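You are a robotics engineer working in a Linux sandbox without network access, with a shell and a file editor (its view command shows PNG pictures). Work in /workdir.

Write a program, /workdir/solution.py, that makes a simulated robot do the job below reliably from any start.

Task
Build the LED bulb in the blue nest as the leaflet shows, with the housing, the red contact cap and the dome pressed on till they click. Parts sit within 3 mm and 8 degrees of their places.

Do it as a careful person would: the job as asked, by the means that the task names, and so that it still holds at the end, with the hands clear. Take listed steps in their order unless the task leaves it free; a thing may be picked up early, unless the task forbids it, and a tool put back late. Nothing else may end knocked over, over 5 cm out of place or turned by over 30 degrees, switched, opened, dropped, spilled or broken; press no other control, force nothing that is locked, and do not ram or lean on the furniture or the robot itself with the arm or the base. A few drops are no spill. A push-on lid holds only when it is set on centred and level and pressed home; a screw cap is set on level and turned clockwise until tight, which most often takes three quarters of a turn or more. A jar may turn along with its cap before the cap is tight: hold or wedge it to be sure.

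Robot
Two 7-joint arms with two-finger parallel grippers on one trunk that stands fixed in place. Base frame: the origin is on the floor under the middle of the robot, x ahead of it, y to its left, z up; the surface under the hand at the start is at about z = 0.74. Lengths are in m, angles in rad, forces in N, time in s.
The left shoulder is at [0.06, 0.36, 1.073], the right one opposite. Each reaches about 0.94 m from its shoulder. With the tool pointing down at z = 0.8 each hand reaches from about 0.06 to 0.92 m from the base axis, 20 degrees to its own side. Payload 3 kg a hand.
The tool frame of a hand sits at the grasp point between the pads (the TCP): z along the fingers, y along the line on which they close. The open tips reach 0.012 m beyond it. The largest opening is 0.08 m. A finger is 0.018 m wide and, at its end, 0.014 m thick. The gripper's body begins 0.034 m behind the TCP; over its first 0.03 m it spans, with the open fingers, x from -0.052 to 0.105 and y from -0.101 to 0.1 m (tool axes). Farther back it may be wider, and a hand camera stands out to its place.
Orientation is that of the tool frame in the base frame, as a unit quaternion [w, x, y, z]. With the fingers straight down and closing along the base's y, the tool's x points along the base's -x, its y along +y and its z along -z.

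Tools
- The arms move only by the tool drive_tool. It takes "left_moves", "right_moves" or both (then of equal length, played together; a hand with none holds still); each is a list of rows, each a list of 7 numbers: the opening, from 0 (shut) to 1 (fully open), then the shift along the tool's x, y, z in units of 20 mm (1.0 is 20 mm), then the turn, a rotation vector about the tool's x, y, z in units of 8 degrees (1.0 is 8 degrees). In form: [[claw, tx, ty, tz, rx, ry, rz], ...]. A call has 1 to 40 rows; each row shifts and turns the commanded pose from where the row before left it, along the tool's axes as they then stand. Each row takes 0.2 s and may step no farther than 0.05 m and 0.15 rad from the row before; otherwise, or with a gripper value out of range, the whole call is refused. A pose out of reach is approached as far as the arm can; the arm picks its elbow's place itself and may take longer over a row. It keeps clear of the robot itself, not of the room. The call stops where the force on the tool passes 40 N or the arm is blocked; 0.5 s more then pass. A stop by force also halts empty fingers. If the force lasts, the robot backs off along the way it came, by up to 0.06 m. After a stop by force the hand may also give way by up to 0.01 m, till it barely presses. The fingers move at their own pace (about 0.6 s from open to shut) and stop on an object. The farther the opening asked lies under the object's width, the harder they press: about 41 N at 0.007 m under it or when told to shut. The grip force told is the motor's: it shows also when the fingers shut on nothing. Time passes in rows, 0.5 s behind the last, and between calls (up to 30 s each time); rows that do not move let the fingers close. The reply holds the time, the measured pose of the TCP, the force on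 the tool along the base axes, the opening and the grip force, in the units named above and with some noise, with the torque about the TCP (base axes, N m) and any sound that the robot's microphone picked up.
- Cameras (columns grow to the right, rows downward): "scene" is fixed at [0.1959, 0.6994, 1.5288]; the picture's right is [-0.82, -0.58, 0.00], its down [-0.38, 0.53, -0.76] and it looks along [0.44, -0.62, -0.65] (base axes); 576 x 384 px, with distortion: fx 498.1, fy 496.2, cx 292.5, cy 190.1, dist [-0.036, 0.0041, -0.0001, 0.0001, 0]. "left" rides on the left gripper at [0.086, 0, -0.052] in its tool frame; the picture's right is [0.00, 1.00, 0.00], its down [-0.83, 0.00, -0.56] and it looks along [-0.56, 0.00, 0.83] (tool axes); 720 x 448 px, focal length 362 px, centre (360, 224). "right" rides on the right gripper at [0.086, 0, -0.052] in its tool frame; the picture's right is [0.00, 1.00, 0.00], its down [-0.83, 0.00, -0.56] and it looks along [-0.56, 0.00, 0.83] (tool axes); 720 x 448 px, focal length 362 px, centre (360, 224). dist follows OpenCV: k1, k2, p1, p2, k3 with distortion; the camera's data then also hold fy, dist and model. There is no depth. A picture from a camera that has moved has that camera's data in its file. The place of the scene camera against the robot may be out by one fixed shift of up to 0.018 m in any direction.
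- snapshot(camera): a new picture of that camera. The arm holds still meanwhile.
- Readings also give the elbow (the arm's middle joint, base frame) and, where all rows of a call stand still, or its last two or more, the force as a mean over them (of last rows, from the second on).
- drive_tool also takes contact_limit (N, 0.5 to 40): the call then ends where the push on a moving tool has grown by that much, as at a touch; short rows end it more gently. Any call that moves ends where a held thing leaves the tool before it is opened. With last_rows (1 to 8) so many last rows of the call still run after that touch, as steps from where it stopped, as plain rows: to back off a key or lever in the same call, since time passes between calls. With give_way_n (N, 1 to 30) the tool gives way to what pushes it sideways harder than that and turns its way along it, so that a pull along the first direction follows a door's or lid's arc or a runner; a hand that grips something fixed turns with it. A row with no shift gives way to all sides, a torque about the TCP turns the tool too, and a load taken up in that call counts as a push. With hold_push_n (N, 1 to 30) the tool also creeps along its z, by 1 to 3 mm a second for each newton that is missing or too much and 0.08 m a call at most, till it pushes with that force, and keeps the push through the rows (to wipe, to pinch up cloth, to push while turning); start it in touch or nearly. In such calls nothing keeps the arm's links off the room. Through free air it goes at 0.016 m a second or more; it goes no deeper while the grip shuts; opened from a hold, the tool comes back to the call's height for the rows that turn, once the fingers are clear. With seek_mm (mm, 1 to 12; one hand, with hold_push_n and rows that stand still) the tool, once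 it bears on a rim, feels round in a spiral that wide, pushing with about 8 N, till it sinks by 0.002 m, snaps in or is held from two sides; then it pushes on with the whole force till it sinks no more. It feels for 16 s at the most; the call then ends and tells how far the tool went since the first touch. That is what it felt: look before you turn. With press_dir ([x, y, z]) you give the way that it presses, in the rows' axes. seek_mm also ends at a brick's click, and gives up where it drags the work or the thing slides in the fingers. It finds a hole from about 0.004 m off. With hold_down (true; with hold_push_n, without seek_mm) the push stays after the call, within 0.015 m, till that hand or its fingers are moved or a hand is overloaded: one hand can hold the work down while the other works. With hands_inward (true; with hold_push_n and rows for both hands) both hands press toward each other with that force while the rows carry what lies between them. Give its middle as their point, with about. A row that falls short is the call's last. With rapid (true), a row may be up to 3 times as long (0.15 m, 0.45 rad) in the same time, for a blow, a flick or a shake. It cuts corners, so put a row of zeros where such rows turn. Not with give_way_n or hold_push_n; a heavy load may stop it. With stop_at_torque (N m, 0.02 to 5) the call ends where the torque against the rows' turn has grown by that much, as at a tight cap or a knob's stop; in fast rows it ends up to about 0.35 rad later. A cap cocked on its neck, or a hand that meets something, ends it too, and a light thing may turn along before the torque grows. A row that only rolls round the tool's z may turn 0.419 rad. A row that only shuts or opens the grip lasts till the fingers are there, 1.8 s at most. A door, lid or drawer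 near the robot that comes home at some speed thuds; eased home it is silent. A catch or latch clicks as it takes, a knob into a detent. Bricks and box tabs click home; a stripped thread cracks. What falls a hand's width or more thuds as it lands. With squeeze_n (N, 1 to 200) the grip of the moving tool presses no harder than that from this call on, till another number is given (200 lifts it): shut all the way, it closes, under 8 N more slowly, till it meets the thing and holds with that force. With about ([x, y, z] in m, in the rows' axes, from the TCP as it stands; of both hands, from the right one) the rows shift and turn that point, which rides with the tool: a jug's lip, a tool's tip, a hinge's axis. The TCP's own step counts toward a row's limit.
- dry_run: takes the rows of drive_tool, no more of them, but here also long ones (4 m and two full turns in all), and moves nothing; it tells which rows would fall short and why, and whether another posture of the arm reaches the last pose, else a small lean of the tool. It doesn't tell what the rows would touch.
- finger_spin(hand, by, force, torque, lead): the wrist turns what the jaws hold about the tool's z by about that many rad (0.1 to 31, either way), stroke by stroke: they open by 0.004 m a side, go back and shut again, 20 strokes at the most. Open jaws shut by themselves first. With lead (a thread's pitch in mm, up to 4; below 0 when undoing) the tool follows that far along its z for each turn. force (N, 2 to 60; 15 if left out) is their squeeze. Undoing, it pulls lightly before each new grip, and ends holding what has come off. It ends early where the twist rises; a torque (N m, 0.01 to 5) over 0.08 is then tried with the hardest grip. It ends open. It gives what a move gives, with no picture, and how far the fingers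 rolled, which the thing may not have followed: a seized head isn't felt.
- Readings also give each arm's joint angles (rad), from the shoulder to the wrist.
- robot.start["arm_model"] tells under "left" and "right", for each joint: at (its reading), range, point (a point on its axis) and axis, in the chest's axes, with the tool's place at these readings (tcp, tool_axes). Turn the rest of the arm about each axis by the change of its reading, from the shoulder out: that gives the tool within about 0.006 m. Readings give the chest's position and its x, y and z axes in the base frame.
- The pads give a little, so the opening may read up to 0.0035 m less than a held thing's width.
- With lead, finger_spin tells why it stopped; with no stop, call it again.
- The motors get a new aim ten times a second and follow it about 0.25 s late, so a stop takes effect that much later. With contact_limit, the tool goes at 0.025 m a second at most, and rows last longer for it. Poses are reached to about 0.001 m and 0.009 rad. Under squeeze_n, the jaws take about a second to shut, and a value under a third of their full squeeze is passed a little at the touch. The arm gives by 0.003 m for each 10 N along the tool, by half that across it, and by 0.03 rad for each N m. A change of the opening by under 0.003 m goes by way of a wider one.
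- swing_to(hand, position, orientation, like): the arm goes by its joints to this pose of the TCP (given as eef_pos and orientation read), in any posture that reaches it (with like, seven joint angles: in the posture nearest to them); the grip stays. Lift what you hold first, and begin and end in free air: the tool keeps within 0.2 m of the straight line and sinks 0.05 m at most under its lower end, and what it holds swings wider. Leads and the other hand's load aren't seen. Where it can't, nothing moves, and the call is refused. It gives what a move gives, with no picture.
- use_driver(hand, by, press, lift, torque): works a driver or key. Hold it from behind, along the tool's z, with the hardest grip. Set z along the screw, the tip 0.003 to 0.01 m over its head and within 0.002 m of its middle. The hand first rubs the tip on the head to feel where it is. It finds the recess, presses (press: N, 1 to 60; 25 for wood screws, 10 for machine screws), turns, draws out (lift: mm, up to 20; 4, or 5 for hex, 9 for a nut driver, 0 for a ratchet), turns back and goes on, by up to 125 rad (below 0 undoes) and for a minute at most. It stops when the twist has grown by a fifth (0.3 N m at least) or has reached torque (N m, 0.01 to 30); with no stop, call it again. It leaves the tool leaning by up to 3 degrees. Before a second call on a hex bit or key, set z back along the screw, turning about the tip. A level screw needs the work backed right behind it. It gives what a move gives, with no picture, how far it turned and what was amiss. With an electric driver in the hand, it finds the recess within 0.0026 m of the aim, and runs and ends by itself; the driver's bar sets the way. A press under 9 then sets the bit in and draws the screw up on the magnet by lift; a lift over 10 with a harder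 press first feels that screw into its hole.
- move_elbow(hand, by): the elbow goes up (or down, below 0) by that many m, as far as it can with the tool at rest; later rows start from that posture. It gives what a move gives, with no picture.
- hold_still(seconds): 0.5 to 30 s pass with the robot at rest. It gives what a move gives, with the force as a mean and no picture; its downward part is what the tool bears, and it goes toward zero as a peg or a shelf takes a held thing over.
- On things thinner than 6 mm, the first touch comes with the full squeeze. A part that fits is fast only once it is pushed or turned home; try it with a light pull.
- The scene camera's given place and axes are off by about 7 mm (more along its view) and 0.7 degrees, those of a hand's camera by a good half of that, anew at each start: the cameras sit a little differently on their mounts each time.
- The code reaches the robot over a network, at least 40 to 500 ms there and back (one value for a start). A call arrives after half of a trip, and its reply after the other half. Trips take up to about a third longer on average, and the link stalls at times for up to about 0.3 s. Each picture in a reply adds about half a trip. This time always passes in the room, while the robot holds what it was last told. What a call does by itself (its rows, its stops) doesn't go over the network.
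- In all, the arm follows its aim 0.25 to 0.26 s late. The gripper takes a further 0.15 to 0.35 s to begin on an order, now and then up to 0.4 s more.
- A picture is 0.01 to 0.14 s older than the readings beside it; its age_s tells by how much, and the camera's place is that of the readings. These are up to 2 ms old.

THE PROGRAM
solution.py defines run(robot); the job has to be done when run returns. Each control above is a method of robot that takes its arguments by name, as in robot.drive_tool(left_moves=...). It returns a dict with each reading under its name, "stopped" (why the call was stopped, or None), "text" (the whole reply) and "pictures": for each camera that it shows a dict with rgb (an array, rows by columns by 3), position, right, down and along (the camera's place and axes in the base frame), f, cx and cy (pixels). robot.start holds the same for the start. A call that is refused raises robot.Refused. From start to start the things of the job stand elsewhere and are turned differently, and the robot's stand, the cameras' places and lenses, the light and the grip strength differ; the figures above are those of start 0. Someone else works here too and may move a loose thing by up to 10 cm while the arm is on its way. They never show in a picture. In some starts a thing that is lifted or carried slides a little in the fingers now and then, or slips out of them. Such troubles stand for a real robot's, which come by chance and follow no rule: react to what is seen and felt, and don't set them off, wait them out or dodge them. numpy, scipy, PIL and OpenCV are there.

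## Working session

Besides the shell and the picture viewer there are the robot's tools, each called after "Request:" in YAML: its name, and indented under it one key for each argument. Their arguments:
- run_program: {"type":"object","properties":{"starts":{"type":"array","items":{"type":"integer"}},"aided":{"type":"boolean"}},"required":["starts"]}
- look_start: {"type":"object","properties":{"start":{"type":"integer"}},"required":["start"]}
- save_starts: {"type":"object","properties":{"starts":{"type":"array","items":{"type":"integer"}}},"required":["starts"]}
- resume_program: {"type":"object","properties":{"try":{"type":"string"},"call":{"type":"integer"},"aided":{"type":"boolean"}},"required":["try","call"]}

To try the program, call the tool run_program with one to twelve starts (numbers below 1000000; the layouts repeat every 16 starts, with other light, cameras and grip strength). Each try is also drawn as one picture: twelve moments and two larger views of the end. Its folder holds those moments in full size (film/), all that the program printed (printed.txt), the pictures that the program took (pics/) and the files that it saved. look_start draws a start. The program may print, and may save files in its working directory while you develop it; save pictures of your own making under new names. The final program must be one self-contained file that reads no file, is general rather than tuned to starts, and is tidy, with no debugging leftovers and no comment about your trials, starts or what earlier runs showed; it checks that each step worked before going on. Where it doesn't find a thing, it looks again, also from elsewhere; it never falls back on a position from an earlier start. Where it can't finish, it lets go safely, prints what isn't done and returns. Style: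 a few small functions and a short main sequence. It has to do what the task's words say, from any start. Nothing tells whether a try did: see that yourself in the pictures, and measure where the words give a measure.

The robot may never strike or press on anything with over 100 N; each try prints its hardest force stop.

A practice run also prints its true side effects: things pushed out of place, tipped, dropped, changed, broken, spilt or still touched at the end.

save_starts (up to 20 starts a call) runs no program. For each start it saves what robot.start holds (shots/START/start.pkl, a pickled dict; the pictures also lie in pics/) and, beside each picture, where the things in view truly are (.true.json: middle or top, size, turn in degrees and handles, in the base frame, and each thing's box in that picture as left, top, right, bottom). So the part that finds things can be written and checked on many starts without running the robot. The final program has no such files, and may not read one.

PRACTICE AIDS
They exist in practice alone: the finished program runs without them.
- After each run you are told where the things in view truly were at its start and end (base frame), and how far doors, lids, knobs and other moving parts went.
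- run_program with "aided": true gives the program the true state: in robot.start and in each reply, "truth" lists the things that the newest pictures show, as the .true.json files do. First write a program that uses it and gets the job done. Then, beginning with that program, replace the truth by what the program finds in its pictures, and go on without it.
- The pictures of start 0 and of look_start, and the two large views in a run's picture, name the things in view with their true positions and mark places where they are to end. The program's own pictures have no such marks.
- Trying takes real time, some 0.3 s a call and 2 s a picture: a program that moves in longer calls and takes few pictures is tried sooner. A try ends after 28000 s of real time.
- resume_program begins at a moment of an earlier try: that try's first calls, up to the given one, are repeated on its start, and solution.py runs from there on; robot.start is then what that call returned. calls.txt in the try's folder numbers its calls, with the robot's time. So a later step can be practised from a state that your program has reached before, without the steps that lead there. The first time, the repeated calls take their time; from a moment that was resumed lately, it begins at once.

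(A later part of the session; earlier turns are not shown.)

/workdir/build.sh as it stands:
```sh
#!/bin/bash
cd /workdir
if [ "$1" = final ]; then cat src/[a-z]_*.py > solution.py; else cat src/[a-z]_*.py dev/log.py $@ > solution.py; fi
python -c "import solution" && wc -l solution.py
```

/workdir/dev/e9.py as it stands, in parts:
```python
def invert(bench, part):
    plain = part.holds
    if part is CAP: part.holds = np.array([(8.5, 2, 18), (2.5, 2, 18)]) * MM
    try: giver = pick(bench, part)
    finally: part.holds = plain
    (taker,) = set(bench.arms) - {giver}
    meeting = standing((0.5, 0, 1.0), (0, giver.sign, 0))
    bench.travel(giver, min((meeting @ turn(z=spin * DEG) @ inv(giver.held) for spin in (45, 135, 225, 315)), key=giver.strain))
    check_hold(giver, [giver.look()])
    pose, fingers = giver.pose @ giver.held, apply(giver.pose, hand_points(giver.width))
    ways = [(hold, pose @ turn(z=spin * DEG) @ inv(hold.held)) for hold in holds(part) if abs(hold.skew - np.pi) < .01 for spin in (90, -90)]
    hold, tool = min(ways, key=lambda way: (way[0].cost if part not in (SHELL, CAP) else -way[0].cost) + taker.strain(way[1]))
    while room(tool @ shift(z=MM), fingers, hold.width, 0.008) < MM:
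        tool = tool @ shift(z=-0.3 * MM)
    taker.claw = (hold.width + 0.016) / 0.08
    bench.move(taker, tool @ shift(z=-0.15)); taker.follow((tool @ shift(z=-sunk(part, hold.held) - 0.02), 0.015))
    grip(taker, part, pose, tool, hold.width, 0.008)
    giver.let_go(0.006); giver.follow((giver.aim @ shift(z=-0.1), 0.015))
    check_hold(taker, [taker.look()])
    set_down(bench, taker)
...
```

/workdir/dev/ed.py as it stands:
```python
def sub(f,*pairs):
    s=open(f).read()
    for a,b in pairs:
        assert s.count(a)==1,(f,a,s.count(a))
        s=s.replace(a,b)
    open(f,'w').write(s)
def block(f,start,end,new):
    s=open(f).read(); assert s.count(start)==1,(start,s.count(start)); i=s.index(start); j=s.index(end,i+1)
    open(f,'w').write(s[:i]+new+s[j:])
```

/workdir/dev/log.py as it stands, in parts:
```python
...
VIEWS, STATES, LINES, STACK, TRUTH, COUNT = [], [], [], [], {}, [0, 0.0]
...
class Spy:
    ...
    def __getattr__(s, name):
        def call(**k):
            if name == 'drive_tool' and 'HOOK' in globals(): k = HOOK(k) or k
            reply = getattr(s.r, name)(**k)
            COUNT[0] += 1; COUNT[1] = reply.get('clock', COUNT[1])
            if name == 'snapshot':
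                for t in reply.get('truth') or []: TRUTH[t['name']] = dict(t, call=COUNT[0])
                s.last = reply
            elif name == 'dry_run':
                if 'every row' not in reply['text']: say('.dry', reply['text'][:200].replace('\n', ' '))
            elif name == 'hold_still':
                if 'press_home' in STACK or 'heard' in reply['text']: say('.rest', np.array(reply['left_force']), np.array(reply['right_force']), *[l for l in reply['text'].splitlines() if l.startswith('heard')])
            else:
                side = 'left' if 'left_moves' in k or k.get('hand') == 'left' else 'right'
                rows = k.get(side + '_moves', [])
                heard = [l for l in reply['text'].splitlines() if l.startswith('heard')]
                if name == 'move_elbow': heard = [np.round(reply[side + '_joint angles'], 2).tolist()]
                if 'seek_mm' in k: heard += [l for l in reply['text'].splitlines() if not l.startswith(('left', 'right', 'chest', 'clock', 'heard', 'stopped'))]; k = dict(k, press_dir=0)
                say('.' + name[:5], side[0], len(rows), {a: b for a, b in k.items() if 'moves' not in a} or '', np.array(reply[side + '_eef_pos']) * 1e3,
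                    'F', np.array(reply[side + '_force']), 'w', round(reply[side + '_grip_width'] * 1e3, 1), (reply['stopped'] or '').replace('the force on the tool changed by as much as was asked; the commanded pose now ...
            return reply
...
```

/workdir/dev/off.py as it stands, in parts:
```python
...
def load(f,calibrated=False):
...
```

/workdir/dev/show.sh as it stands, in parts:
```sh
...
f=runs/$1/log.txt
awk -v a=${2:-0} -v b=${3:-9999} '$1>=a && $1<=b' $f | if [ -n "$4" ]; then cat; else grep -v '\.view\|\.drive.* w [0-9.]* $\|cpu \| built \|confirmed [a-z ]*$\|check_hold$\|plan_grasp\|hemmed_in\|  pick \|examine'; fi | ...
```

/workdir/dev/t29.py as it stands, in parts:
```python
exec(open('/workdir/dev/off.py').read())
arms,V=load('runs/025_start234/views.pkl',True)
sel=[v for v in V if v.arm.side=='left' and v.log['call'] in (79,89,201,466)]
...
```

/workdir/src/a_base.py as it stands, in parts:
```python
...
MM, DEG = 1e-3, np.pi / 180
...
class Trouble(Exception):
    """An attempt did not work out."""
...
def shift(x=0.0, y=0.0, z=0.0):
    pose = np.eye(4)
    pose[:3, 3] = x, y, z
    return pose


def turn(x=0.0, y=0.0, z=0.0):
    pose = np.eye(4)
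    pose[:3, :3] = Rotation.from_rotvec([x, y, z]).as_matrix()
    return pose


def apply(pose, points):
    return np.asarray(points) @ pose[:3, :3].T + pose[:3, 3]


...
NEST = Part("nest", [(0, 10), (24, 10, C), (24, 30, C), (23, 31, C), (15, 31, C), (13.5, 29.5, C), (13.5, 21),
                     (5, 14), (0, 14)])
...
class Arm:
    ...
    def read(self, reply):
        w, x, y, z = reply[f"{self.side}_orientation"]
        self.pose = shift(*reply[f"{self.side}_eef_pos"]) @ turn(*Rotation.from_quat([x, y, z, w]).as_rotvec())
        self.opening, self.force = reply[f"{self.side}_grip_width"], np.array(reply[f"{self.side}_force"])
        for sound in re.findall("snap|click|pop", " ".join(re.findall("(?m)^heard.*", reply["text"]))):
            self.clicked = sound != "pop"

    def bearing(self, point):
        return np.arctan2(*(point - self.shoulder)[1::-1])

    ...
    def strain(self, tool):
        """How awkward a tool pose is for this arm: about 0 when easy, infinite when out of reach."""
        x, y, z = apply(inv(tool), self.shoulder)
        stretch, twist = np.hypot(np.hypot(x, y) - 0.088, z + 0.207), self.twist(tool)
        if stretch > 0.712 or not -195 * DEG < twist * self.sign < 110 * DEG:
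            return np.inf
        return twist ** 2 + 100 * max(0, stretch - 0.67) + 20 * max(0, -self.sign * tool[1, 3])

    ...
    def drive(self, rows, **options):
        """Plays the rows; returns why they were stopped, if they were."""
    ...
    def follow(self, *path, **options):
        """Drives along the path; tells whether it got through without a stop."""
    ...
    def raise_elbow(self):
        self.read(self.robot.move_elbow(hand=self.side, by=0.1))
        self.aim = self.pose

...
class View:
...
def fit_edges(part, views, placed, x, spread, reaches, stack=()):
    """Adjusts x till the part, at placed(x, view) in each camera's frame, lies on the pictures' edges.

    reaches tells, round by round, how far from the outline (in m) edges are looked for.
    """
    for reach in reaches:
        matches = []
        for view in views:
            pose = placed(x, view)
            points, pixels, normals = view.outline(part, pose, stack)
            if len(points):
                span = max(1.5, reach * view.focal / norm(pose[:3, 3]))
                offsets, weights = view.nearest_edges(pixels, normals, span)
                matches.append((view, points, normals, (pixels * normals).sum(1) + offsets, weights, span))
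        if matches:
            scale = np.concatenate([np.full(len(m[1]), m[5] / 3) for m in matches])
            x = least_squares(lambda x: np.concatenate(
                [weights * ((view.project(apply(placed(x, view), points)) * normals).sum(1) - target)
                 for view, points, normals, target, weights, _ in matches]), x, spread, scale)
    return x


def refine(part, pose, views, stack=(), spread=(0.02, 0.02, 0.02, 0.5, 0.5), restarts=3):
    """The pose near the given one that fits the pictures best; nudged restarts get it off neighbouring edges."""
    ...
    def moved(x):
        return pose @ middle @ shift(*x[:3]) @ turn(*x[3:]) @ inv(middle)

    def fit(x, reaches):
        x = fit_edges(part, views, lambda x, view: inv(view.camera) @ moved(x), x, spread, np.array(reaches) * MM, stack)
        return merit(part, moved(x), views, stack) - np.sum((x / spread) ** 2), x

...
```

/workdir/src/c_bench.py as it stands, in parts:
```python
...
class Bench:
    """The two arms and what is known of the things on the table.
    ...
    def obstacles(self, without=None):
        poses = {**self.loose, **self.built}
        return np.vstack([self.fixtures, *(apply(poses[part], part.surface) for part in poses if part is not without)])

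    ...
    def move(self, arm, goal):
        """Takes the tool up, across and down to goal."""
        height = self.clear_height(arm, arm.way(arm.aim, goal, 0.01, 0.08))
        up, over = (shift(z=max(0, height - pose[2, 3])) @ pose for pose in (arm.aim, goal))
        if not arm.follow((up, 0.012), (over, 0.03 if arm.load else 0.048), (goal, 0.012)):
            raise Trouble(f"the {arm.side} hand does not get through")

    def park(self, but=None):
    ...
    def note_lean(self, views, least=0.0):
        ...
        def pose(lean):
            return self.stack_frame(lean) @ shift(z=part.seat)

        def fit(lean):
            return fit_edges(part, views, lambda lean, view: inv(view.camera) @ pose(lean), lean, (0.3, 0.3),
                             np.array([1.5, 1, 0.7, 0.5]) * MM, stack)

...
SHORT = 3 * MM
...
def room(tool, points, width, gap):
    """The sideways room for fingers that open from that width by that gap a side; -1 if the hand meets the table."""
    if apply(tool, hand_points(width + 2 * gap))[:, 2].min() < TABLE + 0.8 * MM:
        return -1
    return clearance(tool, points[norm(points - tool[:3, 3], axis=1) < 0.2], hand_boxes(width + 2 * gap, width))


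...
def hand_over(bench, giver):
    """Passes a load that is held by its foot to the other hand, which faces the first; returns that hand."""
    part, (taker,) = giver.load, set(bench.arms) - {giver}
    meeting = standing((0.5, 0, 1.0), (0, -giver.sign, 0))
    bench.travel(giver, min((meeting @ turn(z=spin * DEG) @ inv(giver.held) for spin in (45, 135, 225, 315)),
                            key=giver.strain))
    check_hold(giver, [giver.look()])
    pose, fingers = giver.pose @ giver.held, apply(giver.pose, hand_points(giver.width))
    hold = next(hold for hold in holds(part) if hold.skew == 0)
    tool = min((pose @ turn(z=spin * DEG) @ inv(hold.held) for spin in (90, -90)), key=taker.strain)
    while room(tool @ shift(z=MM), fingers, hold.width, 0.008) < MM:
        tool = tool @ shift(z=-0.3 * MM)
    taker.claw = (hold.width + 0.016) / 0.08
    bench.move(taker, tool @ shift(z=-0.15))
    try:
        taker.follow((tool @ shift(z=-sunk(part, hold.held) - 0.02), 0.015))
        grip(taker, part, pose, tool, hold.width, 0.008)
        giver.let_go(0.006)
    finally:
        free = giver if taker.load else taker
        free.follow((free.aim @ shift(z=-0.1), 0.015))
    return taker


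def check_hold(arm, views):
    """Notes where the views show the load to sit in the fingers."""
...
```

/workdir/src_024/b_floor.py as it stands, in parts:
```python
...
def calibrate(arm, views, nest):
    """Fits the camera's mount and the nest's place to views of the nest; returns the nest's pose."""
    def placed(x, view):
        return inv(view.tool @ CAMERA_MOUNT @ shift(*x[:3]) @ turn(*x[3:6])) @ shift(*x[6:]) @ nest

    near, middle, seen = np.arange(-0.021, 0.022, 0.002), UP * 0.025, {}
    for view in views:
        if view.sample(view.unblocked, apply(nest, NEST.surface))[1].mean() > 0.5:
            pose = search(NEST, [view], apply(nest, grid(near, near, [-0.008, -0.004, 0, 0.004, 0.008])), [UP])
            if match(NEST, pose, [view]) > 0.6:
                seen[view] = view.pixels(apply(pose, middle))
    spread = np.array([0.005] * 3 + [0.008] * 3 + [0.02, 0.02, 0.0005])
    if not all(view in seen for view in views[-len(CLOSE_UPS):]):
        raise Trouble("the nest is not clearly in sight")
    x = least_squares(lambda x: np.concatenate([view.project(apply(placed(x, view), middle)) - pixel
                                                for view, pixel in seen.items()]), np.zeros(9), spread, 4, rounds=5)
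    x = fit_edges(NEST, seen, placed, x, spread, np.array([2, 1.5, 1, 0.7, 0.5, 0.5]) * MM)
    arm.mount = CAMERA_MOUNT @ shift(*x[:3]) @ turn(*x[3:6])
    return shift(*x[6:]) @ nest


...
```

View /workdir/runs/027_start238/film.png

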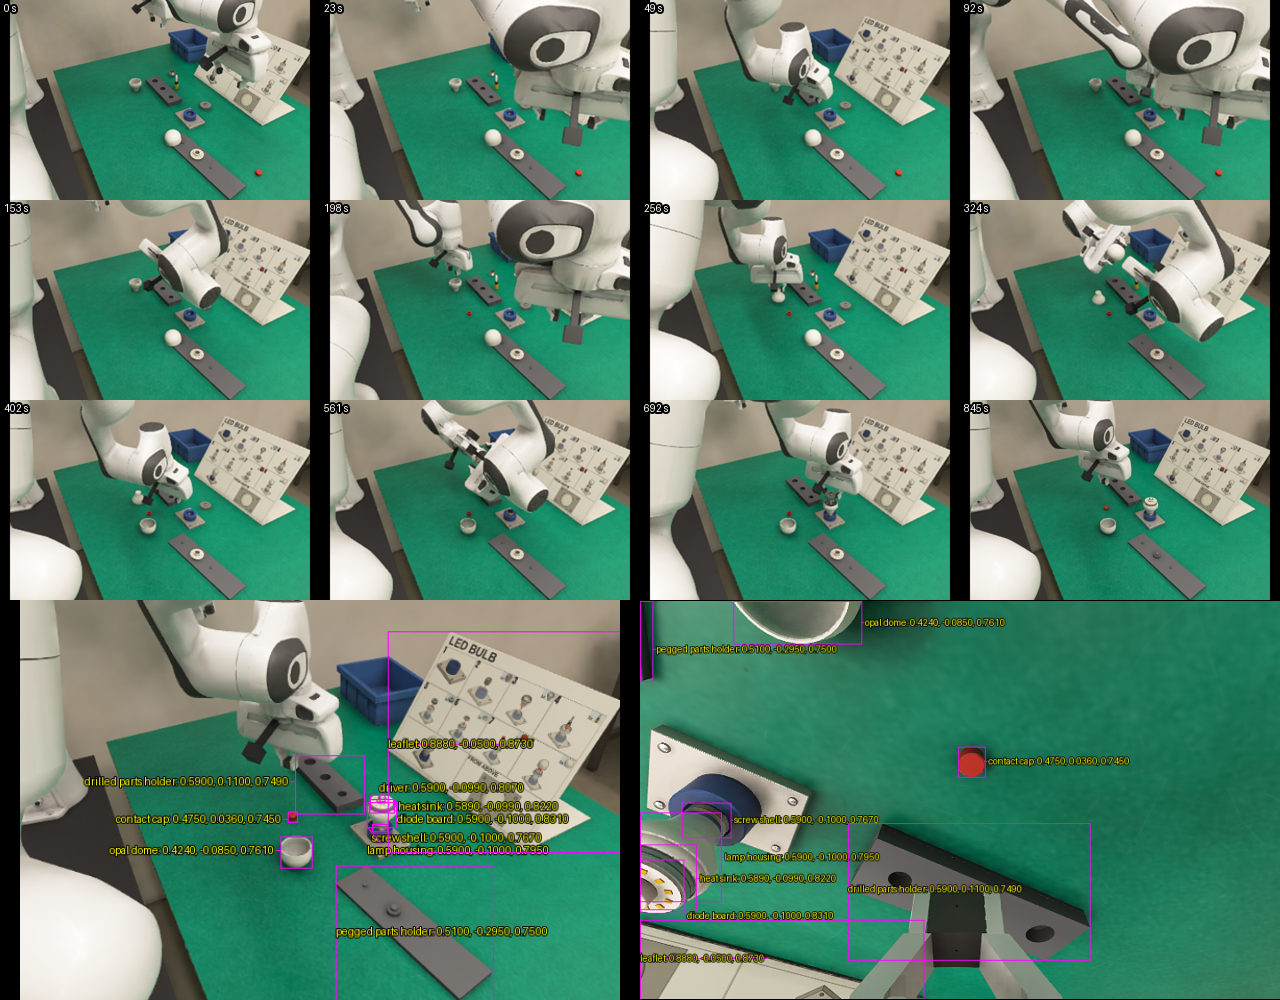

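```bash
cd /workdir && cat > dev/e10.py <<'EOF'
def dev_run(robot):
    def tell(r, tag): print(tag, *[(s, np.round(r[s + '_elbow'], 2).tolist(), np.round(r[s + '_joint angles'], 2).tolist()) for s in ('left', 'right')], r['stopped'])
    tell(robot.start, 'start')
    for side in ('left', 'right', 'left', 'right', 'left'):
        r = robot.move_elbow(hand=side, by=0.1); tell(r, side)
    print(r['text'][:600])
    robot.start = r
    bench = Bench(robot); arm = bench.arms[0]; arm.claw = 0.4
    arm.follow((arm.aim @ shift(z=-0.05), 0.015)); tell(robot.hold_still(seconds=.5), 'back')
    bench.move(arm, arm.parking); tell(robot.hold_still(seconds=.5), 'park')
EOF
./build.sh dev/e10.py
```

```text
1404 solution.py
```

Request:
resume_program:
  try: "027_start238"
  call: 394
  aided: true

```text
start 238: the program ran to its end; ended at 825 s after 9 calls; force stops 0; side effects: none; picture: runs/028_start238/film.png
truly, at the start (base frame, m): screw shell middle [0.697, 0.209, 0.753], turned 24.0 degrees; driver middle [0.656, 0.105, 0.774], turned -43.0 degrees; heat sink middle [0.686, -0.069, 0.748], turned 6.0 degrees; diode board middle [0.506, -0.265, 0.759], turned -82.0 degrees; lamp housing middle [0.494, 0.18, 0.764], turned -121.0 degrees; contact cap middle [0.628, -0.408, 0.745], turned -105.0 degrees; opal dome middle [0.473, -0.168, 0.767], turned 34.0 degrees; pegged parts holder middle [0.51, -0.295, 0.75], turned -82.0 degrees; drilled parts holder middle [0.59, 0.11, 0.749], turned -90.0 degrees; leaflet middle [0.888, -0.05, 0.873], turned -89.0 degrees; small parts crate middle [0.92, 0.38, 0.785], turned -96.0 degrees
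truly, at the end (base frame, m): screw shell middle [0.59, -0.1, 0.767], turned -10.0 degrees; driver middle [0.59, -0.099, 0.797], turned -54.0 degrees; heat sink middle [0.59, -0.099, 0.809], turned -28.0 degrees; diode board middle [0.59, -0.099, 0.818], turned -70.0 degrees; lamp housing middle [0.471, 0.097, 0.764], turned -104.0 degrees; contact cap middle [0.469, -0.001, 0.745], turned -15.0 degrees; opal dome middle [0.424, -0.084, 0.761], turned 145.0 degrees; drilled parts holder middle [0.59, 0.11, 0.749], turned -90.0 degrees; pegged parts holder middle [0.51, -0.295, 0.75], turned -82.0 degrees; leaflet middle [0.888, -0.05, 0.873], turned -89.0 degrees
start ('left', [0.2, 0.44, 1.36], [-1.03, 0.34, 1.15, 2.45, 1.49, 1.25, -1.82]) ('right', [0.21, -0.33, 1.36], [0.13, 0.24, 0.2, 2.39, 1.85, 1.38, -0.31]) None
left ('left', [0.19, 0.36, 1.37], [-0.21, 0.16, 0.31, 2.45, 1.62, 1.48, -1.82]) ('right', [0.21, -0.33, 1.36], [0.13, 0.24, 0.2, 2.39, 1.85, 1.38, -0.31]) None
right ('left', [0.19, 0.36, 1.37], [-0.22, 0.16, 0.31, 2.45, 1.62, 1.48, -1.82]) ('right', [0.21, -0.33, 1.36], [0.13, 0.24, 0.2, 2.39, 1.85, 1.38, -0.31]) None
left ('left', [0.19, 0.36, 1.37], [-0.22, 0.16, 0.31, 2.45, 1.62, 1.48, -1.82]) ('right', [0.21, -0.33, 1.36], [0.13, 0.24, 0.2, 2.39, 1.85, 1.38, -0.31]) None
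right ('left', [0.19, 0.36, 1.37], [-0.22, 0.16, 0.31, 2.45, 1.62, 1.48, -1.82]) ('right', [0.21, -0.33, 1.36], [0.13, 0.24, 0.2, 2.39, 1.85, 1.38, -0.31]) None
left ('left', [0.19, 0.36, 1.37], [-0.22, 0.16, 0.31, 2.45, 1.62, 1.48, -1.82]) ('right', [0.21, -0.33, 1.36], [0.13, 0.24, 0.2, 2.39, 1.85, 1.38, -0.31]) None
clock: 816.9
left_eef_pos: [0.5, 0.118, 1.011]
left_orientation: [-0.272, -0.273, -0.652, 0.653]
left_force: [-0.2, -0.2, -0.4]
left_wrist_torque: [0.01, -0.01, -0.02]
left_grip_width: 0.03
left_finger_force: 0.1
left_joint angles: [-0.215, 0.155, 0.307, 2.452, 1.621, 1.485, -1.824]
left_elbow: [0.192, 0.3635, 1.3734]
left hand out of reach, approached as far as the arm can: row 1
right_eef_pos: [0.4962, -0.0196, 0.9934]
right_orientation: [-0.269, 0.27, 0.648, 0.659]
right_force: [0.4, 0.9, -0.1]
right_wrist_torque: [0.03, 0.04, -0.02]
right_grip_width: 0.0
right_finger_force: 29.6
right_join
back ('left', [0.19, 0.37, 1.37], [-0.28, 0.15, 0.24, 2.45, 1.52, 1.56, -1.82]) ('right', [0.21, -0.33, 1.36], [0.13, 0.24, 0.2, 2.39, 1.85, 1.38, -0.31]) None
park ('left', [0.02, 0.32, 1.39], [-0.47, -0.42, 0.22, 2.57, 0.31, 0.92, -1.23]) ('right', [0.21, -0.33, 1.36], [0.13, 0.24, 0.2, 2.39, 1.85, 1.38, -0.31]) None
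```

```bash
cd /workdir && python - <<'EOF'
exec(open('dev/ed.py').read())
sub('src/c_bench.py',
("""(goal, 0.012)):
            raise Trouble(f"the {arm.side} hand does not get through")""","""(goal, 0.012)):
            arm.raise_elbow()
            raise Trouble(f"the {arm.side} hand does not get through")"""),
("""                            key=giver.strain))
    check_hold(giver""","""                            key=giver.strain))
    giver.raise_elbow()
    check_hold(giver"""),
("""    bench.move(taker, tool @ shift(z=-0.15))
    try:""","""    bench.move(taker, tool @ shift(z=-0.11))
    try:
        taker.raise_elbow()"""),
("free.aim @ shift(z=-0.1), 0.015","free.aim @ shift(z=-0.05), 0.015"))
sub('dev/log.py',("""                if name == 'move_elbow': heard""","""                if reply['stopped'] and 'blocked' in reply['stopped'] or 'hand_over' in STACK: heard += ['elbow', np.round(reply[side + '_elbow'], 2).tolist()]
                if name == 'move_elbow': heard"""))
s=open('dev/e9.py').read()
s=s.replace("bench.move(taker, tool @ shift(z=-0.15));","bench.move(taker, tool @ shift(z=-0.11)); taker.raise_elbow();").replace("giver.aim @ shift(z=-0.1)","giver.aim @ shift(z=-0.05)").replace("    check_hold(giver,","    giver.raise_elbow(); check_hold(giver,")
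open('dev/e9.py','w').write(s)
EOF
./build.sh dev/e9.py
```

```text
1426 solution.py
```

Request:
run_program:
  starts: [238,254,239,240,241,242]
  aided: true

```text
start 238: the program ran to its end; ended at 1070 s after 519 calls; force stops 0; side effects: none; picture: runs/029_start238/film.png
truly, at the start (base frame, m): screw shell middle [0.697, 0.209, 0.753], turned 24.0 degrees; driver middle [0.656, 0.105, 0.774], turned -43.0 degrees; heat sink middle [0.686, -0.069, 0.748], turned 6.0 degrees; diode board middle [0.506, -0.265, 0.759], turned -82.0 degrees; lamp housing middle [0.494, 0.18, 0.764], turned -121.0 degrees; contact cap middle [0.628, -0.408, 0.745], turned -105.0 degrees; opal dome middle [0.473, -0.168, 0.767], turned 34.0 degrees; pegged parts holder middle [0.51, -0.295, 0.75], turned -82.0 degrees; drilled parts holder middle [0.59, 0.11, 0.749], turned -90.0 degrees; leaflet middle [0.888, -0.05, 0.873], turned -89.0 degrees; small parts crate middle [0.92, 0.38, 0.785], turned -96.0 degrees
truly, at the end (base frame, m): screw shell middle [0.59, -0.1, 0.767], turned 128.0 degrees; heat sink middle [0.59, -0.1, 0.822], turned 139.0 degrees; diode board middle [0.591, -0.1, 0.831], turned -72.0 degrees; lamp housing middle [0.59, -0.1, 0.795], turned -78.0 degrees; contact cap middle [0.59, -0.099, 0.841], turned -85.0 degrees; opal dome middle [0.59, -0.1, 0.834], turned 95.0 degrees; pegged parts holder middle [0.51, -0.295, 0.75], turned -82.0 degrees
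Setback: the screw shell has slipped out of the fingers.
Setback: the housing is not where it was seen.
Setback: the driver has slipped out of the fingers.
The bulb is built.

start 254: the program ran to its end; ended at 1009 s after 445 calls; force stops 0; side effects: none; picture: runs/029_start254/film.png
truly, at the start (base frame, m): screw shell middle [0.697, 0.209, 0.753], turned 24.0 degrees; driver middle [0.656, 0.105, 0.774], turned -43.0 degrees; heat sink middle [0.686, -0.069, 0.748], turned 6.0 degrees; diode board middle [0.506, -0.265, 0.759], turned -82.0 degrees; lamp housing middle [0.494, 0.18, 0.764], turned -121.0 degrees; contact cap middle [0.628, -0.408, 0.745], turned -105.0 degrees; opal dome middle [0.473, -0.168, 0.767], turned 34.0 degrees; pegged parts holder middle [0.51, -0.295, 0.75], turned -82.0 degrees; drilled parts holder middle [0.59, 0.11, 0.749], turned -90.0 degrees
truly, at the end (base frame, m): screw shell middle [0.59, -0.1, 0.767], turned -3.0 degrees; heat sink middle [0.59, -0.1, 0.822], turned 28.0 degrees; diode board middle [0.589, -0.101, 0.831], turned -72.0 degrees; lamp housing middle [0.59, -0.1, 0.795], turned -168.0 degrees; contact cap middle [0.589, -0.1, 0.841], turned -87.0 degrees; opal dome middle [0.59, -0.1, 0.834], turned 74.0 degrees; pegged parts holder middle [0.51, -0.295, 0.75], turned -82.0 degrees
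Setback: the heat sink has slipped out of the fingers.
The bulb is built.

start 239: the program ran to its end; ended at 911 s after 429 calls; force stops 0; side effects: none; picture: runs/029_start239/film.png
truly, at the start (base frame, m): screw shell middle [0.82, 0.289, 0.753], turned 43.0 degrees; driver middle [0.609, 0.054, 0.774], turned 163.0 degrees; heat sink middle [0.596, -0.056, 0.748], turned -46.0 degrees; diode board middle [0.772, -0.202, 0.759], turned -73.0 degrees; lamp housing middle [0.835, 0.363, 0.764], turned -46.0 degrees; contact cap middle [0.741, -0.049, 0.745], turned 13.0 degrees; opal dome middle [0.822, -0.381, 0.765], turned 83.0 degrees; pegged parts holder middle [0.781, -0.231, 0.75], turned -73.0 degrees; drilled parts holder middle [0.74, 0.26, 0.749], turned -90.0 degrees
truly, at the end (base frame, m): screw shell middle [0.74, 0.05, 0.767], turned -12.0 degrees; lamp housing middle [0.74, 0.05, 0.795], turned -71.0 degrees; opal dome middle [0.74, 0.05, 0.834], turned -33.0 degrees; drilled parts holder middle [0.74, 0.26, 0.749], turned -90.0 degrees
Setback: the contact cap is not where it was seen.
The bulb is built.

start 240: the program ran to its end; ended at 944 s after 514 calls; force stops 0; side effects: none; picture: runs/029_start240/film.png
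truly, at the start (base frame, m): screw shell middle [0.716, 0.197, 0.753], turned 103.0 degrees; driver middle [0.739, 0.478, 0.774], turned 54.0 degrees; heat sink middle [0.608, -0.116, 0.753], turned 177.0 degrees; diode board middle [0.661, -0.063, 0.759], turned -95.0 degrees; lamp housing middle [0.519, 0.163, 0.764], turned 130.0 degrees; contact cap middle [0.582, 0.075, 0.745], turned 51.0 degrees; opal dome middle [0.478, -0.244, 0.761], turned 114.0 degrees; pegged parts holder middle [0.658, -0.093, 0.75], turned -95.0 degrees; drilled parts holder middle [0.64, 0.36, 0.749], turned -90.0 degrees; leaflet middle [0.9, 0.235, 0.873], turned -84.0 degrees
truly, at the end (base frame, m): lamp housing middle [0.64, 0.15, 0.795], turned 139.0 degrees; opal dome middle [0.64, 0.15, 0.834], turned 173.0 degrees; drilled parts holder middle [0.64, 0.36, 0.749], turned -90.0 degrees
Setback: the screw shell has slipped out of the fingers.
Setback: the heat sink has slipped out of the fingers.
Setback: the heat sink is not where it was seen.
The bulb is built.

start 241: the program ran to its end; ended at 863 s after 428 calls; force stops 0; side effects: none; picture: runs/029_start241/film.png
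truly, at the start (base frame, m): screw shell middle [0.537, -0.031, 0.752], turned 98.0 degrees; driver middle [0.6, -0.097, 0.774], turned -36.0 degrees; heat sink middle [0.462, 0.023, 0.748], turned 148.0 degrees; diode board middle [0.492, -0.174, 0.759], turned -93.0 degrees; lamp housing middle [0.452, 0.228, 0.764], turned 149.0 degrees; contact cap middle [0.693, -0.019, 0.745], turned 50.0 degrees; opal dome middle [0.634, -0.25, 0.761], turned 38.0 degrees; drilled parts holder middle [0.59, 0.21, 0.749], turned -90.0 degrees; pegged parts holder middle [0.49, -0.204, 0.75], turned -93.0 degrees; leaflet middle [0.837, 0.096, 0.873], turned -87.0 degrees
truly, at the end (base frame, m): screw shell middle [0.59, 0.0, 0.767], turned 136.0 degrees; lamp housing middle [0.59, 0.0, 0.795], turned 129.0 degrees; opal dome middle [0.59, 0.0, 0.834], turned 41.0 degrees; pegged parts holder middle [0.49, -0.204, 0.75], turned -93.0 degrees; drilled parts holder middle [0.59, 0.21, 0.749], turned -90.0 degrees
Setback: the contact cap is not where it was seen.
The bulb is built.

start 242: the program ran to its end; ended at 1238 s after 549 calls; force stops 0; side effects: none; picture: runs/029_start242/film.png
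truly, at the start (base frame, m): screw shell middle [0.688, 0.236, 0.753], turned -139.0 degrees; driver middle [0.472, 0.38, 0.774], turned 139.0 degrees; heat sink middle [0.703, -0.139, 0.748], turned 21.0 degrees; diode board middle [0.59, -0.11, 0.759], turned -90.0 degrees; lamp housing middle [0.393, 0.193, 0.764], turned 173.0 degrees; contact cap middle [0.763, -0.245, 0.745], turned 95.0 degrees; opal dome middle [0.481, -0.134, 0.761], turned 64.0 degrees; drilled parts holder middle [0.59, 0.31, 0.749], turned -90.0 degrees; pegged parts holder middle [0.59, -0.14, 0.75], turned -90.0 degrees; leaflet middle [0.871, 0.143, 0.873], turned -75.0 degrees
truly, at the end (base frame, m): screw shell middle [0.59, 0.1, 0.767], turned -163.0 degrees; lamp housing middle [0.59, 0.1, 0.795], turned 147.0 degrees; opal dome middle [0.59, 0.099, 0.834], turned 106.0 degrees; drilled parts holder middle [0.59, 0.31, 0.749], turned -90.0 degrees; pegged parts holder middle [0.59, -0.14, 0.75], turned -90.0 degrees
Setback: the screw shell is not where it was seen.
Setback: the contact cap has slipped out of the fingers.
The bulb is built.
```

```bash
cd /workdir; for r in 238 254 240 242; do echo == $r; grep -B5 'TROUBLE.*slipped' runs/029_start$r/log.txt | grep -v '\.view\|cpu' | sed -E 's/ +/ /g; s/\[ /[/g; s/.contact_limit.: //' | cut -c1-150; done; grep -h 'elbow \[' runs/029_start2{38,54}/log.txt | sed -E 's/.*\.drive (.).*elbow/\1/' | awk '{y=$3+0; if (y<0) y=-y; if (y>m[$1]) m[$1]=y} END{for(k in m) print k, m[k]}'
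```

```text
== 238
 306 655.6 .drive l 1 {4} [656.8 104.8 801. ] F [0.4 -0.3 -1.1] w 24.4 
 307 656.9 .drive l 1 [656.8 104.7 801. ] F [0. -0.7 -1.2] w 7.3 
 307 656.9 held [0.5 0. 60.7] axis [-0.2 0. ] driver at [656.6 104.9 774.3] tilt 0.1 ERR [0.6 -0.1 0.3] true tilt 0 age 177
 307 656.9 insert
 308 660.5 .drive l 17 [617.2 -13.8 896.1] F [-1.5 -1.3 -0.6] w 0.0 stopped in row 14 (left hand): the held thing left the tool; the commanded pose is
 308 660.5 TROUBLE the driver has slipped out of the fingers
== 254
 151 347.3 held [0.2 0. -0. ] axis [0.3 0. ] heat sink at [500.7 -7.9 1000.4] tilt 89.9 ERR [-0.3 0.1 -0.6] true tilt 90 age 0
 151 347.3 set_down
 152 351.9 .drive r 13 [470.8 -443.2 1048.7] F [-0.2 -0.3 0. ] w 56.0 
 153 353.7 .move_ r 0 {'hand': 'right', 'by': 0.1} [470.6 -443.7 1048.6] F [-0.4 1. 0.5] w 56.0 [-0.59, -0.43, 0.33, 2.57, 0.37, 0.92, -1.28]
 155 359.9 .drive l 39 [433.7 -65.4 936.8] F [-0.4 -0.3 0. ] w 0.0 stopped in row 24 (left hand): the held thing left the tool; the commanded pose is 
 155 359.9 TROUBLE the heat sink has slipped out of the fingers
== 240
 286 529.3 .drive l 1 [605.9 -115.6 759.4] F [0.1 -0.1 0.7] w 42.6 
 286 529.3 held [-1. 0. 15.2] axis [-0. 0.] heat sink at [608.4 -116.4 753.2] tilt 14.6 ERR [0.4 -0.4 0.2] true tilt 15 age 3
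 286 529.3 insert
 287 531.3 .drive l 20 [606.1 -116.6 826.5] F [0.9 -0.8 1.1] w 0.0 stopped in row 8 (left hand): the held thing left the tool; the commanded pose is n
 287 531.3 TROUBLE the heat sink has slipped out of the fingers
== 242
 416 945.5 .drive r 7 {4} [464.6 -1.5 764.2] F [-0.5 1.4 -0.2] w 33.7 
 417 946.8 .drive r 2 {4} [464.3 -1.8 757.5] F [0.6 -0.1 -0.1] w 33.7 
 418 948.3 .drive r 1 [464.4 -1.8 757.6] F [-0.3 0.8 0.6] w 16.7 
 418 948.3 hand_over
 419 951.9 .drive r 26 [463.5 -1.3 891.6] F [-1. -0.4 0.9] w 0.1 stopped in row 14 (right hand): the held thing left the tool; the commanded pose is n
 419 951.9 TROUBLE the contact cap has slipped out of the fingers
l 0.37
r 0.6
```

```bash
cd /workdir && grep -h 'elbow \[' runs/029_start*/log.txt | sed -E 's/ +/ /g; s/\[ /[/g; s/.contact_limit.: //; s/F \[[^]]*\]//' | awk '{y=$(NF-1)+0; if (y<0) y=-y; if (y>0.45) print}' | cut -c1-150 | head -20;  python dev/sum.py 029 | sed -E 's/\| [0-9]+ (slide|set_down|DROP|hand_over|cost 5)[^|]*//g' | cut -c1-600
```

```text
 327 703.0 .drive r 24 [508.3 -128.4 1003.3]  w 36.3 elbow [0.21, -0.53, 1.31]
 396 839.6 .drive l 24 [499.2 -15.8 999.3]  w 53.5 elbow [0.3, 0.57, 1.01]
 407 862.5 .drive l 1 [499.6 -15.8 999.5]  w 67.5 elbow [0.31, 0.56, 1.11]
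 408 864.7 .drive l 7 [500. 15.8 999.8]  w 67.5 elbow [0.29, 0.58, 1.12]
 409 866.2 .drive l 4 [500.3 66.2 999.6]  w 67.5 elbow [0.26, 0.61, 1.14]
 435 796.3 .drive r 26 [499.1 -9.7 1000.5]  w 16.6 elbow [0.28, -0.59, 1.01]
 445 814.2 .drive r 1 [498.9 -9.7 1000.2]  w 30.6 elbow [0.3, -0.58, 1.1]
 446 815.2 .drive r 2 [499.3 -18.7 1000.4]  w 30.6 elbow [0.29, -0.59, 1.11]
 447 816.5 .drive r 4 [498.9 -69.8 999.3]  w 30.6 elbow [0.25, -0.62, 1.13]
 517 1162.8 .drive r 24 [498.8 15. 999.6]  w 53.8 elbow [0.3, -0.57, 1.01]
 528 1187.5 .drive r 1 [499. 14.9 999.6]  w 66.6 elbow [0.31, -0.56, 1.11]
 529 1190.0 .drive r 7 [499. -17.1 999.9]  w 66.6 elbow [0.29, -0.59, 1.12]
 530 1191.7 .drive r 4 [499.4 -67.2 1000. ]  w 66.6 elbow [0.25, -0.61, 1.14]
 383 872.2 .drive r 29 [502.1 -8.8 999.8]  w 16.3 elbow [0.29, -0.59, 1.06]
 393 892.7 .drive r 1 [501.8 -8.3 999.2]  w 29.5 elbow [0.3, -0.57, 1.15]
 394 894.0 .drive r 2 [502.2 -17.7 998.3]  w 29.5 elbow [0.29, -0.57, 1.16]
 395 895.9 .drive r 4 [500.6 -66.6 999.3]  w 29.5 elbow [0.26, -0.6, 1.18]
029_start238 | snaps 3 | 101 stopped in row 18 (left hand): the held thing left the tool; the comma | 199 cost 12.5 left yaw -142 skew -10 roll 21 gap 8 tips 22.0 | 227 housing match [0.13, 0.15] | 227 ! housing is not where it was seen | 308 stopped in row 14 (left hand): the held thing left the tool; the comma | 308 ! driver out 
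029_start239 | snaps 3 | 63 contact cap match [-0.3] | 63 ERR conta contact cap -58.8 28.7 0.8 | 63 ! contact cap is not where it was seen | 326 ERR held  diode board 1.9 -2.4 2.3 
029_start240 | snaps 3 | 135 stopped in row 10 (left hand): the held thing left the tool; the comma | 287 stopped in row 8 (left hand): the held thing left the tool; the comman | 287 ! heat sink out | 325 heat sink match [0.1, 0.5] | 325 ERR heat  heat sink 50.9 -47.3 8.4 | 325 ! heat sink is not where it was seen 
029_start241 | snaps 3 | 63 contact cap match [-0.3] | 63 ERR conta contact cap -3.6 -68.8 0.8 | 63 ! contact cap is not where it was seen 
029_start242 | snaps 3 | 218 screw shell match [0.0] | 218 ! screw shell is not where it was seen | 419 stopped in row 14 (right hand): the held thing left the tool; the comm | 419 ! contact cap out 
029_start254 | snaps 3 | 155 stopped in row 24 (left hand): the held thing left the tool; the comma | 155 ! heat sink out 
```

```bash
cd /workdir && python - <<'EOF'
exec(open('dev/off.py').read())
import re
for f in sorted(glob.glob('runs/029_start*')):
    V=pickle.load(open(f+'/views.pkl','rb')); L=open(f+'/log.txt').read().splitlines()
    for v in V:
        if v['tag'].endswith('hand_over'):
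            c=v['call']; i=[k for k,l in enumerate(L) if int(l.split()[0])==c-2 and 'move_' in l][0]
            P=v['pose']; print(f[-3:],c,v['side'],v['load'],'x axis',P[:3,0].round(1),'elbow',L[i-1].split('elbow')[-1],'joints',L[i][L[i].rindex('['):], '| taker', [ (l.split('elbow')[-1]) for l in L[i+1:i+6] if '.drive' in l][0])
EOF
```

```text
238 387 left heat sink x axis [-0.7 -0.  -0.7] elbow  [0.21, 0.33, 1.36] joints [-0.01, 0.26, 0.39, 2.35, 1.84, 1.3, -1.86] | taker  [0.2, -0.38, 1.37]
238 459 right contact cap x axis [-0.7  0.  -0.7] elbow  [0.22, -0.35, 1.36] joints [-0.2, 0.27, 0.57, 2.36, 1.81, 1.27, -1.87] | taker  [0.2, 0.37, 1.37]
239 326 left diode board x axis [-0.7 -0.  -0.7] elbow  [0.23, 0.38, 1.35] joints [-0.3, 0.29, 0.69, 2.36, 1.8, 1.23, -1.87] | taker  [0.21, -0.53, 1.31]
239 399 left dome x axis [-0.7  0.  -0.7] elbow  [0.3, 0.57, 1.01] joints [-0.92, 1.45, 1.52, 2.39, 0.83, 0.16, -1.58] | taker  [0.19, -0.35, 1.37]
240 438 right contact cap x axis [-0.7  0.  -0.7] elbow  [0.28, -0.59, 1.01] joints [-1.01, 1.46, 1.51, 2.44, 0.78, 0.19, -1.55] | taker  [0.19, 0.34, 1.37]
240 483 right dome x axis [-0.7 -0.  -0.7] elbow  [0.18, -0.24, 1.35] joints [-2.05, -0.32, 2.43, 2.35, 2.02, 1.53, -1.78] | taker  [0.19, 0.33, 1.37]
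241 323 left diode board x axis [-0.7 -0.  -0.7] elbow  [0.21, 0.32, 1.36] joints [0.14, 0.24, 0.22, 2.36, 1.86, 1.34, -1.86] | taker  [0.2, -0.38, 1.37]
241 399 right dome x axis [-0.7  0.  -0.7] elbow  [0.23, -0.36, 1.35] joints [-0.15, 0.29, 0.57, 2.34, 1.84, 1.24, -1.87] | taker  [0.19, 0.35, 1.37]
242 296 left housing x axis [-0.7 -0.  -0.7] elbow  [0.2, 0.3, 1.36] joints [0.45, 0.23, -0.09, 2.36, 1.9, 1.4, -1.83] | taker  [0.2, -0.36, 1.37]
242 471 right contact cap x axis [-0.7 -0.  -0.7] elbow  [0.22, -0.34, 1.36] joints [-0.11, 0.26, 0.48, 2.36, 1.82, 1.29, -1.86] | taker  [0.2, 0.35, 1.37]
242 520 right dome x axis [-0.7 -0.  -0.7] elbow  [0.3, -0.57, 1.01] joints [-0.93, 1.46, 1.52, 2.4, 0.84, 0.15, -1.59] | taker  [0.2, 0.34, 1.37]
254 255 left housing x axis [-0.7 -0.  -0.7] elbow  [0.2, 0.31, 1.36] joints [0.34, 0.23, 0.02, 2.37, 1.88, 1.38, -1.85] | taker  [0.19, -0.37, 1.37]
254 386 right contact cap x axis [-0.7 -0.  -0.7] elbow  [0.29, -0.59, 1.06] joints [-0.98, 1.3, 1.5, 2.39, 1.04, 0.31, -1.71] | taker  [0.2, 0.34, 1.37]
```

```bash
cd /workdir && awk 'length>120 {print FILENAME":"FNR": "$0}' src/*.py; python -m pyflakes --version 2>&1 | head -1; cat dev/sum.py | head -40
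```

```text
src/a_base.py:318:         self.drive([[self.claw, 0, 0, 0, 0, 0, 0]] * 2, hold_push_n=8, seek_mm=3, press_dir=(-self.pose[2, :3]).tolist())
src/a_base.py:511:         x = fit_edges(part, views, lambda x, view: inv(view.camera) @ moved(x), x, spread, np.array(reaches) * MM, stack)
src/b_floor.py:124:     """Triples of part, axes and spots to look at: first standing, then lying, then leaning, at last on top of the nest."""
src/c_bench.py:86:         """Finds the nest and calibrates both cameras on it, from different sides and in different parts of the picture."""
src/c_bench.py:103:         """Maps the table and looks for all parts that are not yet built in; each time from slightly different places."""
src/c_bench.py:146:     """Ways to hold the part across its axis; skew is the hand's lean from the axis, held the part's pose in the hand."""
src/c_bench.py:162:     """The easiest pose of the tool for seating the part, if there is one; a part without a click may sink the last bit."""
src/c_bench.py:166:                  if tool[2, 2] < -0.4 and arm.strain(tool) < np.inf and room(tool, points, width, 0.004) > 2 * MM), None)
src/c_bench.py:170:     """The most upright pose, at height 0, in which the hand can put the part down; one held by its foot stays inverted."""
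src/c_bench.py:236:         flat = refine(part, shift(*apply(pose, part.middle) - part.middle), views, spread=(0.02, 0.02, 0.02, 1e-5, 1e-5))
python3.13: No module named pyflakes
import sys,re,glob
for d in sorted(sum((glob.glob('/workdir/runs/'+a+'*') for a in sys.argv[1:]),[]),key=lambda d:(d.split('_')[0],int(d.split('start')[-1]))):
    try: L=open(d+'/log.txt').read().splitlines()
    except OSError: continue
    out=[]; prev=None
    for i,l in enumerate(L):
        w=l.split(); c=w[0] if w else ''
        t=re.sub(r' +',' ',' '.join(w[2:])).replace('[ ','[')
        if t.startswith(('DROP','TROUBLE','YES','hand_over','set_down','Traceback','straighten')): out.append(c+' '+t[:60].replace('TROUBLE the ','! ').replace(' has slipped out of the fingers',' out'))
        if 'seek_mm' in t: out.append(c+' SEEK')
        if t.startswith('seated') and 'False [' in t or 'RIVAL' in t or 'heard: pop' in t: out.append(c+' '+t[-110:])
        m=re.match(r'lean \[(.*?)\] tt (\d+)',t)
        if m:
            a=sum(float(x)**2 for x in m[1].split())**.5
            if (a>2 or abs(a-int(m[2]))>1.6) and not (out and out[-1].startswith(c+' lean')): out.append(f'{c} lean {a:.1f}/{m[2]}')
        if t.startswith('.dry'): out.append(c+' dry')
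        m=re.match(r'cost ([\d.]+)',t)
        if m and float(m[1])>8: out.append(c+' '+t.replace(' direct True',''))
        m=re.search(r'match \[(.*)\]',t)
        if m and min(map(float,m[1].split(',')))<.7: out.append(c+' '+t.split(' at ')[0]+' '+m[0])
        m=re.match(r'held \[(.*?)\] axis \[(.*?)\] (.*?) at',t)
        if m:
            h=[float(x) for x in (m[1]+' '+m[2]).split()]
            if prev and prev[0]==m[3] and 'check_hold' in L[i-1] and max(abs(a-b) for a,b in zip(h[:3],prev[1]))>1.8: out.append(f'{c} slide {m[3]} {h[0]-prev[1][0]:.1f} {h[2]-prev[1][2]:.1f}')
            prev=(m[3],h)
        m=re.search(r'^(?:held.*\] |built )?([a-z ]+) at .* ERR \[(.*?)\] true tilt (\d+) age 0',t)
        if m and max(abs(float(x)) for x in m[2].split())>(2 if t.startswith(('held','built')) else 4): out.append(f'{c} ERR {t[:5]} {m[1]} {m[2]}')
        if t.startswith('.drive') and 'stopped' in t and 'TOUCH' not in t: out.append(c+' '+t[t.index('stopped'):][:70])
    snaps=sum('snap' in l for l in L)
    print(d.split('/')[-1],f'snaps {snaps}',*out,sep=' | ')
```

```bash
cd /workdir && python - <<'EOF'
exec(open('dev/ed.py').read())
sub('src/a_base.py',
("""        self.drive([[self.claw, 0, 0, 0, 0, 0, 0]] * 2, hold_push_n=8, seek_mm=3, press_dir=(-self.pose[2, :3]).tolist())""",
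"""        down = (-self.pose[2, :3]).tolist()
        self.drive([[self.claw, 0, 0, 0, 0, 0, 0]] * 2, hold_push_n=8, seek_mm=3, press_dir=down)"""),
("""    def fit(x, reaches):
        x = fit_edges(part, views, lambda x, view: inv(view.camera) @ moved(x), x, spread, np.array(reaches) * MM, stack)""",
"""    def fit(x, reaches):
        x = fit_edges(part, views, lambda x, view: inv(view.camera) @ moved(x), x, spread, reaches, stack)"""),
("""how far from the outline (in m) edges""","""how far from the outline (in mm) edges"""),
("""span = max(1.5, reach * view.focal""","""span = max(1.5, reach * MM * view.focal"""))
sub('src/b_floor.py',
("np.array([2, 1.5, 1, 0.7, 0.5, 0.5]) * MM)","(2, 1.5, 1, 0.7, 0.5, 0.5))"),
('''"""Triples of part, axes and spots to look at: first standing, then lying, then leaning, at last on top of the nest."""''',
 '''"""Triples of part, axes and spots to try: first standing, then lying, then leaning, at last on the nest."""'''))
sub('src/c_bench.py',
('''"""Finds the nest and calibrates both cameras on it, from different sides and in different parts of the picture."""''',
 '''"""Finds the nest and calibrates both cameras on it, from several sides and all over the picture."""'''),
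('''"""Maps the table and looks for all parts that are not yet built in; each time from slightly different places."""''',
 '''"""Maps the table and looks for the parts that are not yet built in, each time from other places."""'''),
('''"""Ways to hold the part across its axis; skew is the hand's lean from the axis, held the part's pose in the hand."""''',
 '''"""Ways to hold the part across its axis; skew is the hand's lean from it, held the part's pose in the hand."""'''),
('''    """The easiest pose of the tool for seating the part, if there is one; a part without a click may sink the last bit."""
    home, points = bench.built[NEST] @ shift(z=part.seat + slack + (0 if part.clicks else SHORT)), bench.obstacles(part)
    tools = [home @ turn(z=arm.bearing(home[:3, 3]) + yaw * DEG) @ inv(held) for yaw in range(-120, 121, 30)]
    return next((tool for tool in sorted(tools, key=arm.strain)
                 if tool[2, 2] < -0.4 and arm.strain(tool) < np.inf and room(tool, points, width, 0.004) > 2 * MM), None)
''','''    """The easiest tool pose for seating the part, or None; a part without a click may be let go SHORT of its seat."""
    home, points = bench.built[NEST] @ shift(z=part.seat + slack + (0 if part.clicks else SHORT)), bench.obstacles(part)
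    tools = [home @ turn(z=arm.bearing(home[:3, 3]) + yaw * DEG) @ inv(held) for yaw in range(-120, 121, 30)]
    for tool in sorted(tools, key=arm.strain):
        if tool[2, 2] < -0.4 and arm.strain(tool) < np.inf and room(tool, points, width, 0.004) > 2 * MM:
            return tool
    return None
'''),
('''"""The most upright pose, at height 0, in which the hand can put the part down; one held by its foot stays inverted."""''',
 '''"""The most upright pose, at height 0, in which the hand can put the part down; inverted if held by its foot."""'''),
('''        flat = refine(part, shift(*apply(pose, part.middle) - part.middle), views, spread=(0.02, 0.02, 0.02, 1e-5, 1e-5))
''','''        upright = shift(*apply(pose, part.middle) - part.middle)
        flat = refine(part, upright, views, spread=(0.02, 0.02, 0.02, 1e-5, 1e-5))
'''),
('''            return fit_edges(part, views, lambda lean, view: inv(view.camera) @ pose(lean), lean, (0.3, 0.3),
                             np.array([1.5, 1, 0.7, 0.5]) * MM, stack)''','''            return fit_edges(part, views, lambda lean, view: inv(view.camera) @ pose(lean), lean, (0.3, 0.3),
                             (1.5, 1, 0.7, 0.5), stack)'''))
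EOF
grep -n 'fit_edges' src/*.py | cut -c1-150; awk 'length>120 {print FILENAME":"FNR": "$0}' src/*.py; ./build.sh; rm -rf src_029; cp -r src src_029
```

```text
src/a_base.py:482:def fit_edges(part, views, placed, x, spread, reaches, stack=()):
src/a_base.py:512:        x = fit_edges(part, views, lambda x, view: inv(view.camera) @ moved(x), x, spread, reaches, stack)
src/b_floor.py:67:    x = fit_edges(NEST, seen, placed, x, spread, (2, 1.5, 1, 0.7, 0.5, 0.5))
src/c_bench.py:123:            return fit_edges(part, views, lambda lean, view: inv(view.camera) @ pose(lean), lean, (0.3, 0.3),
1402 solution.py
```

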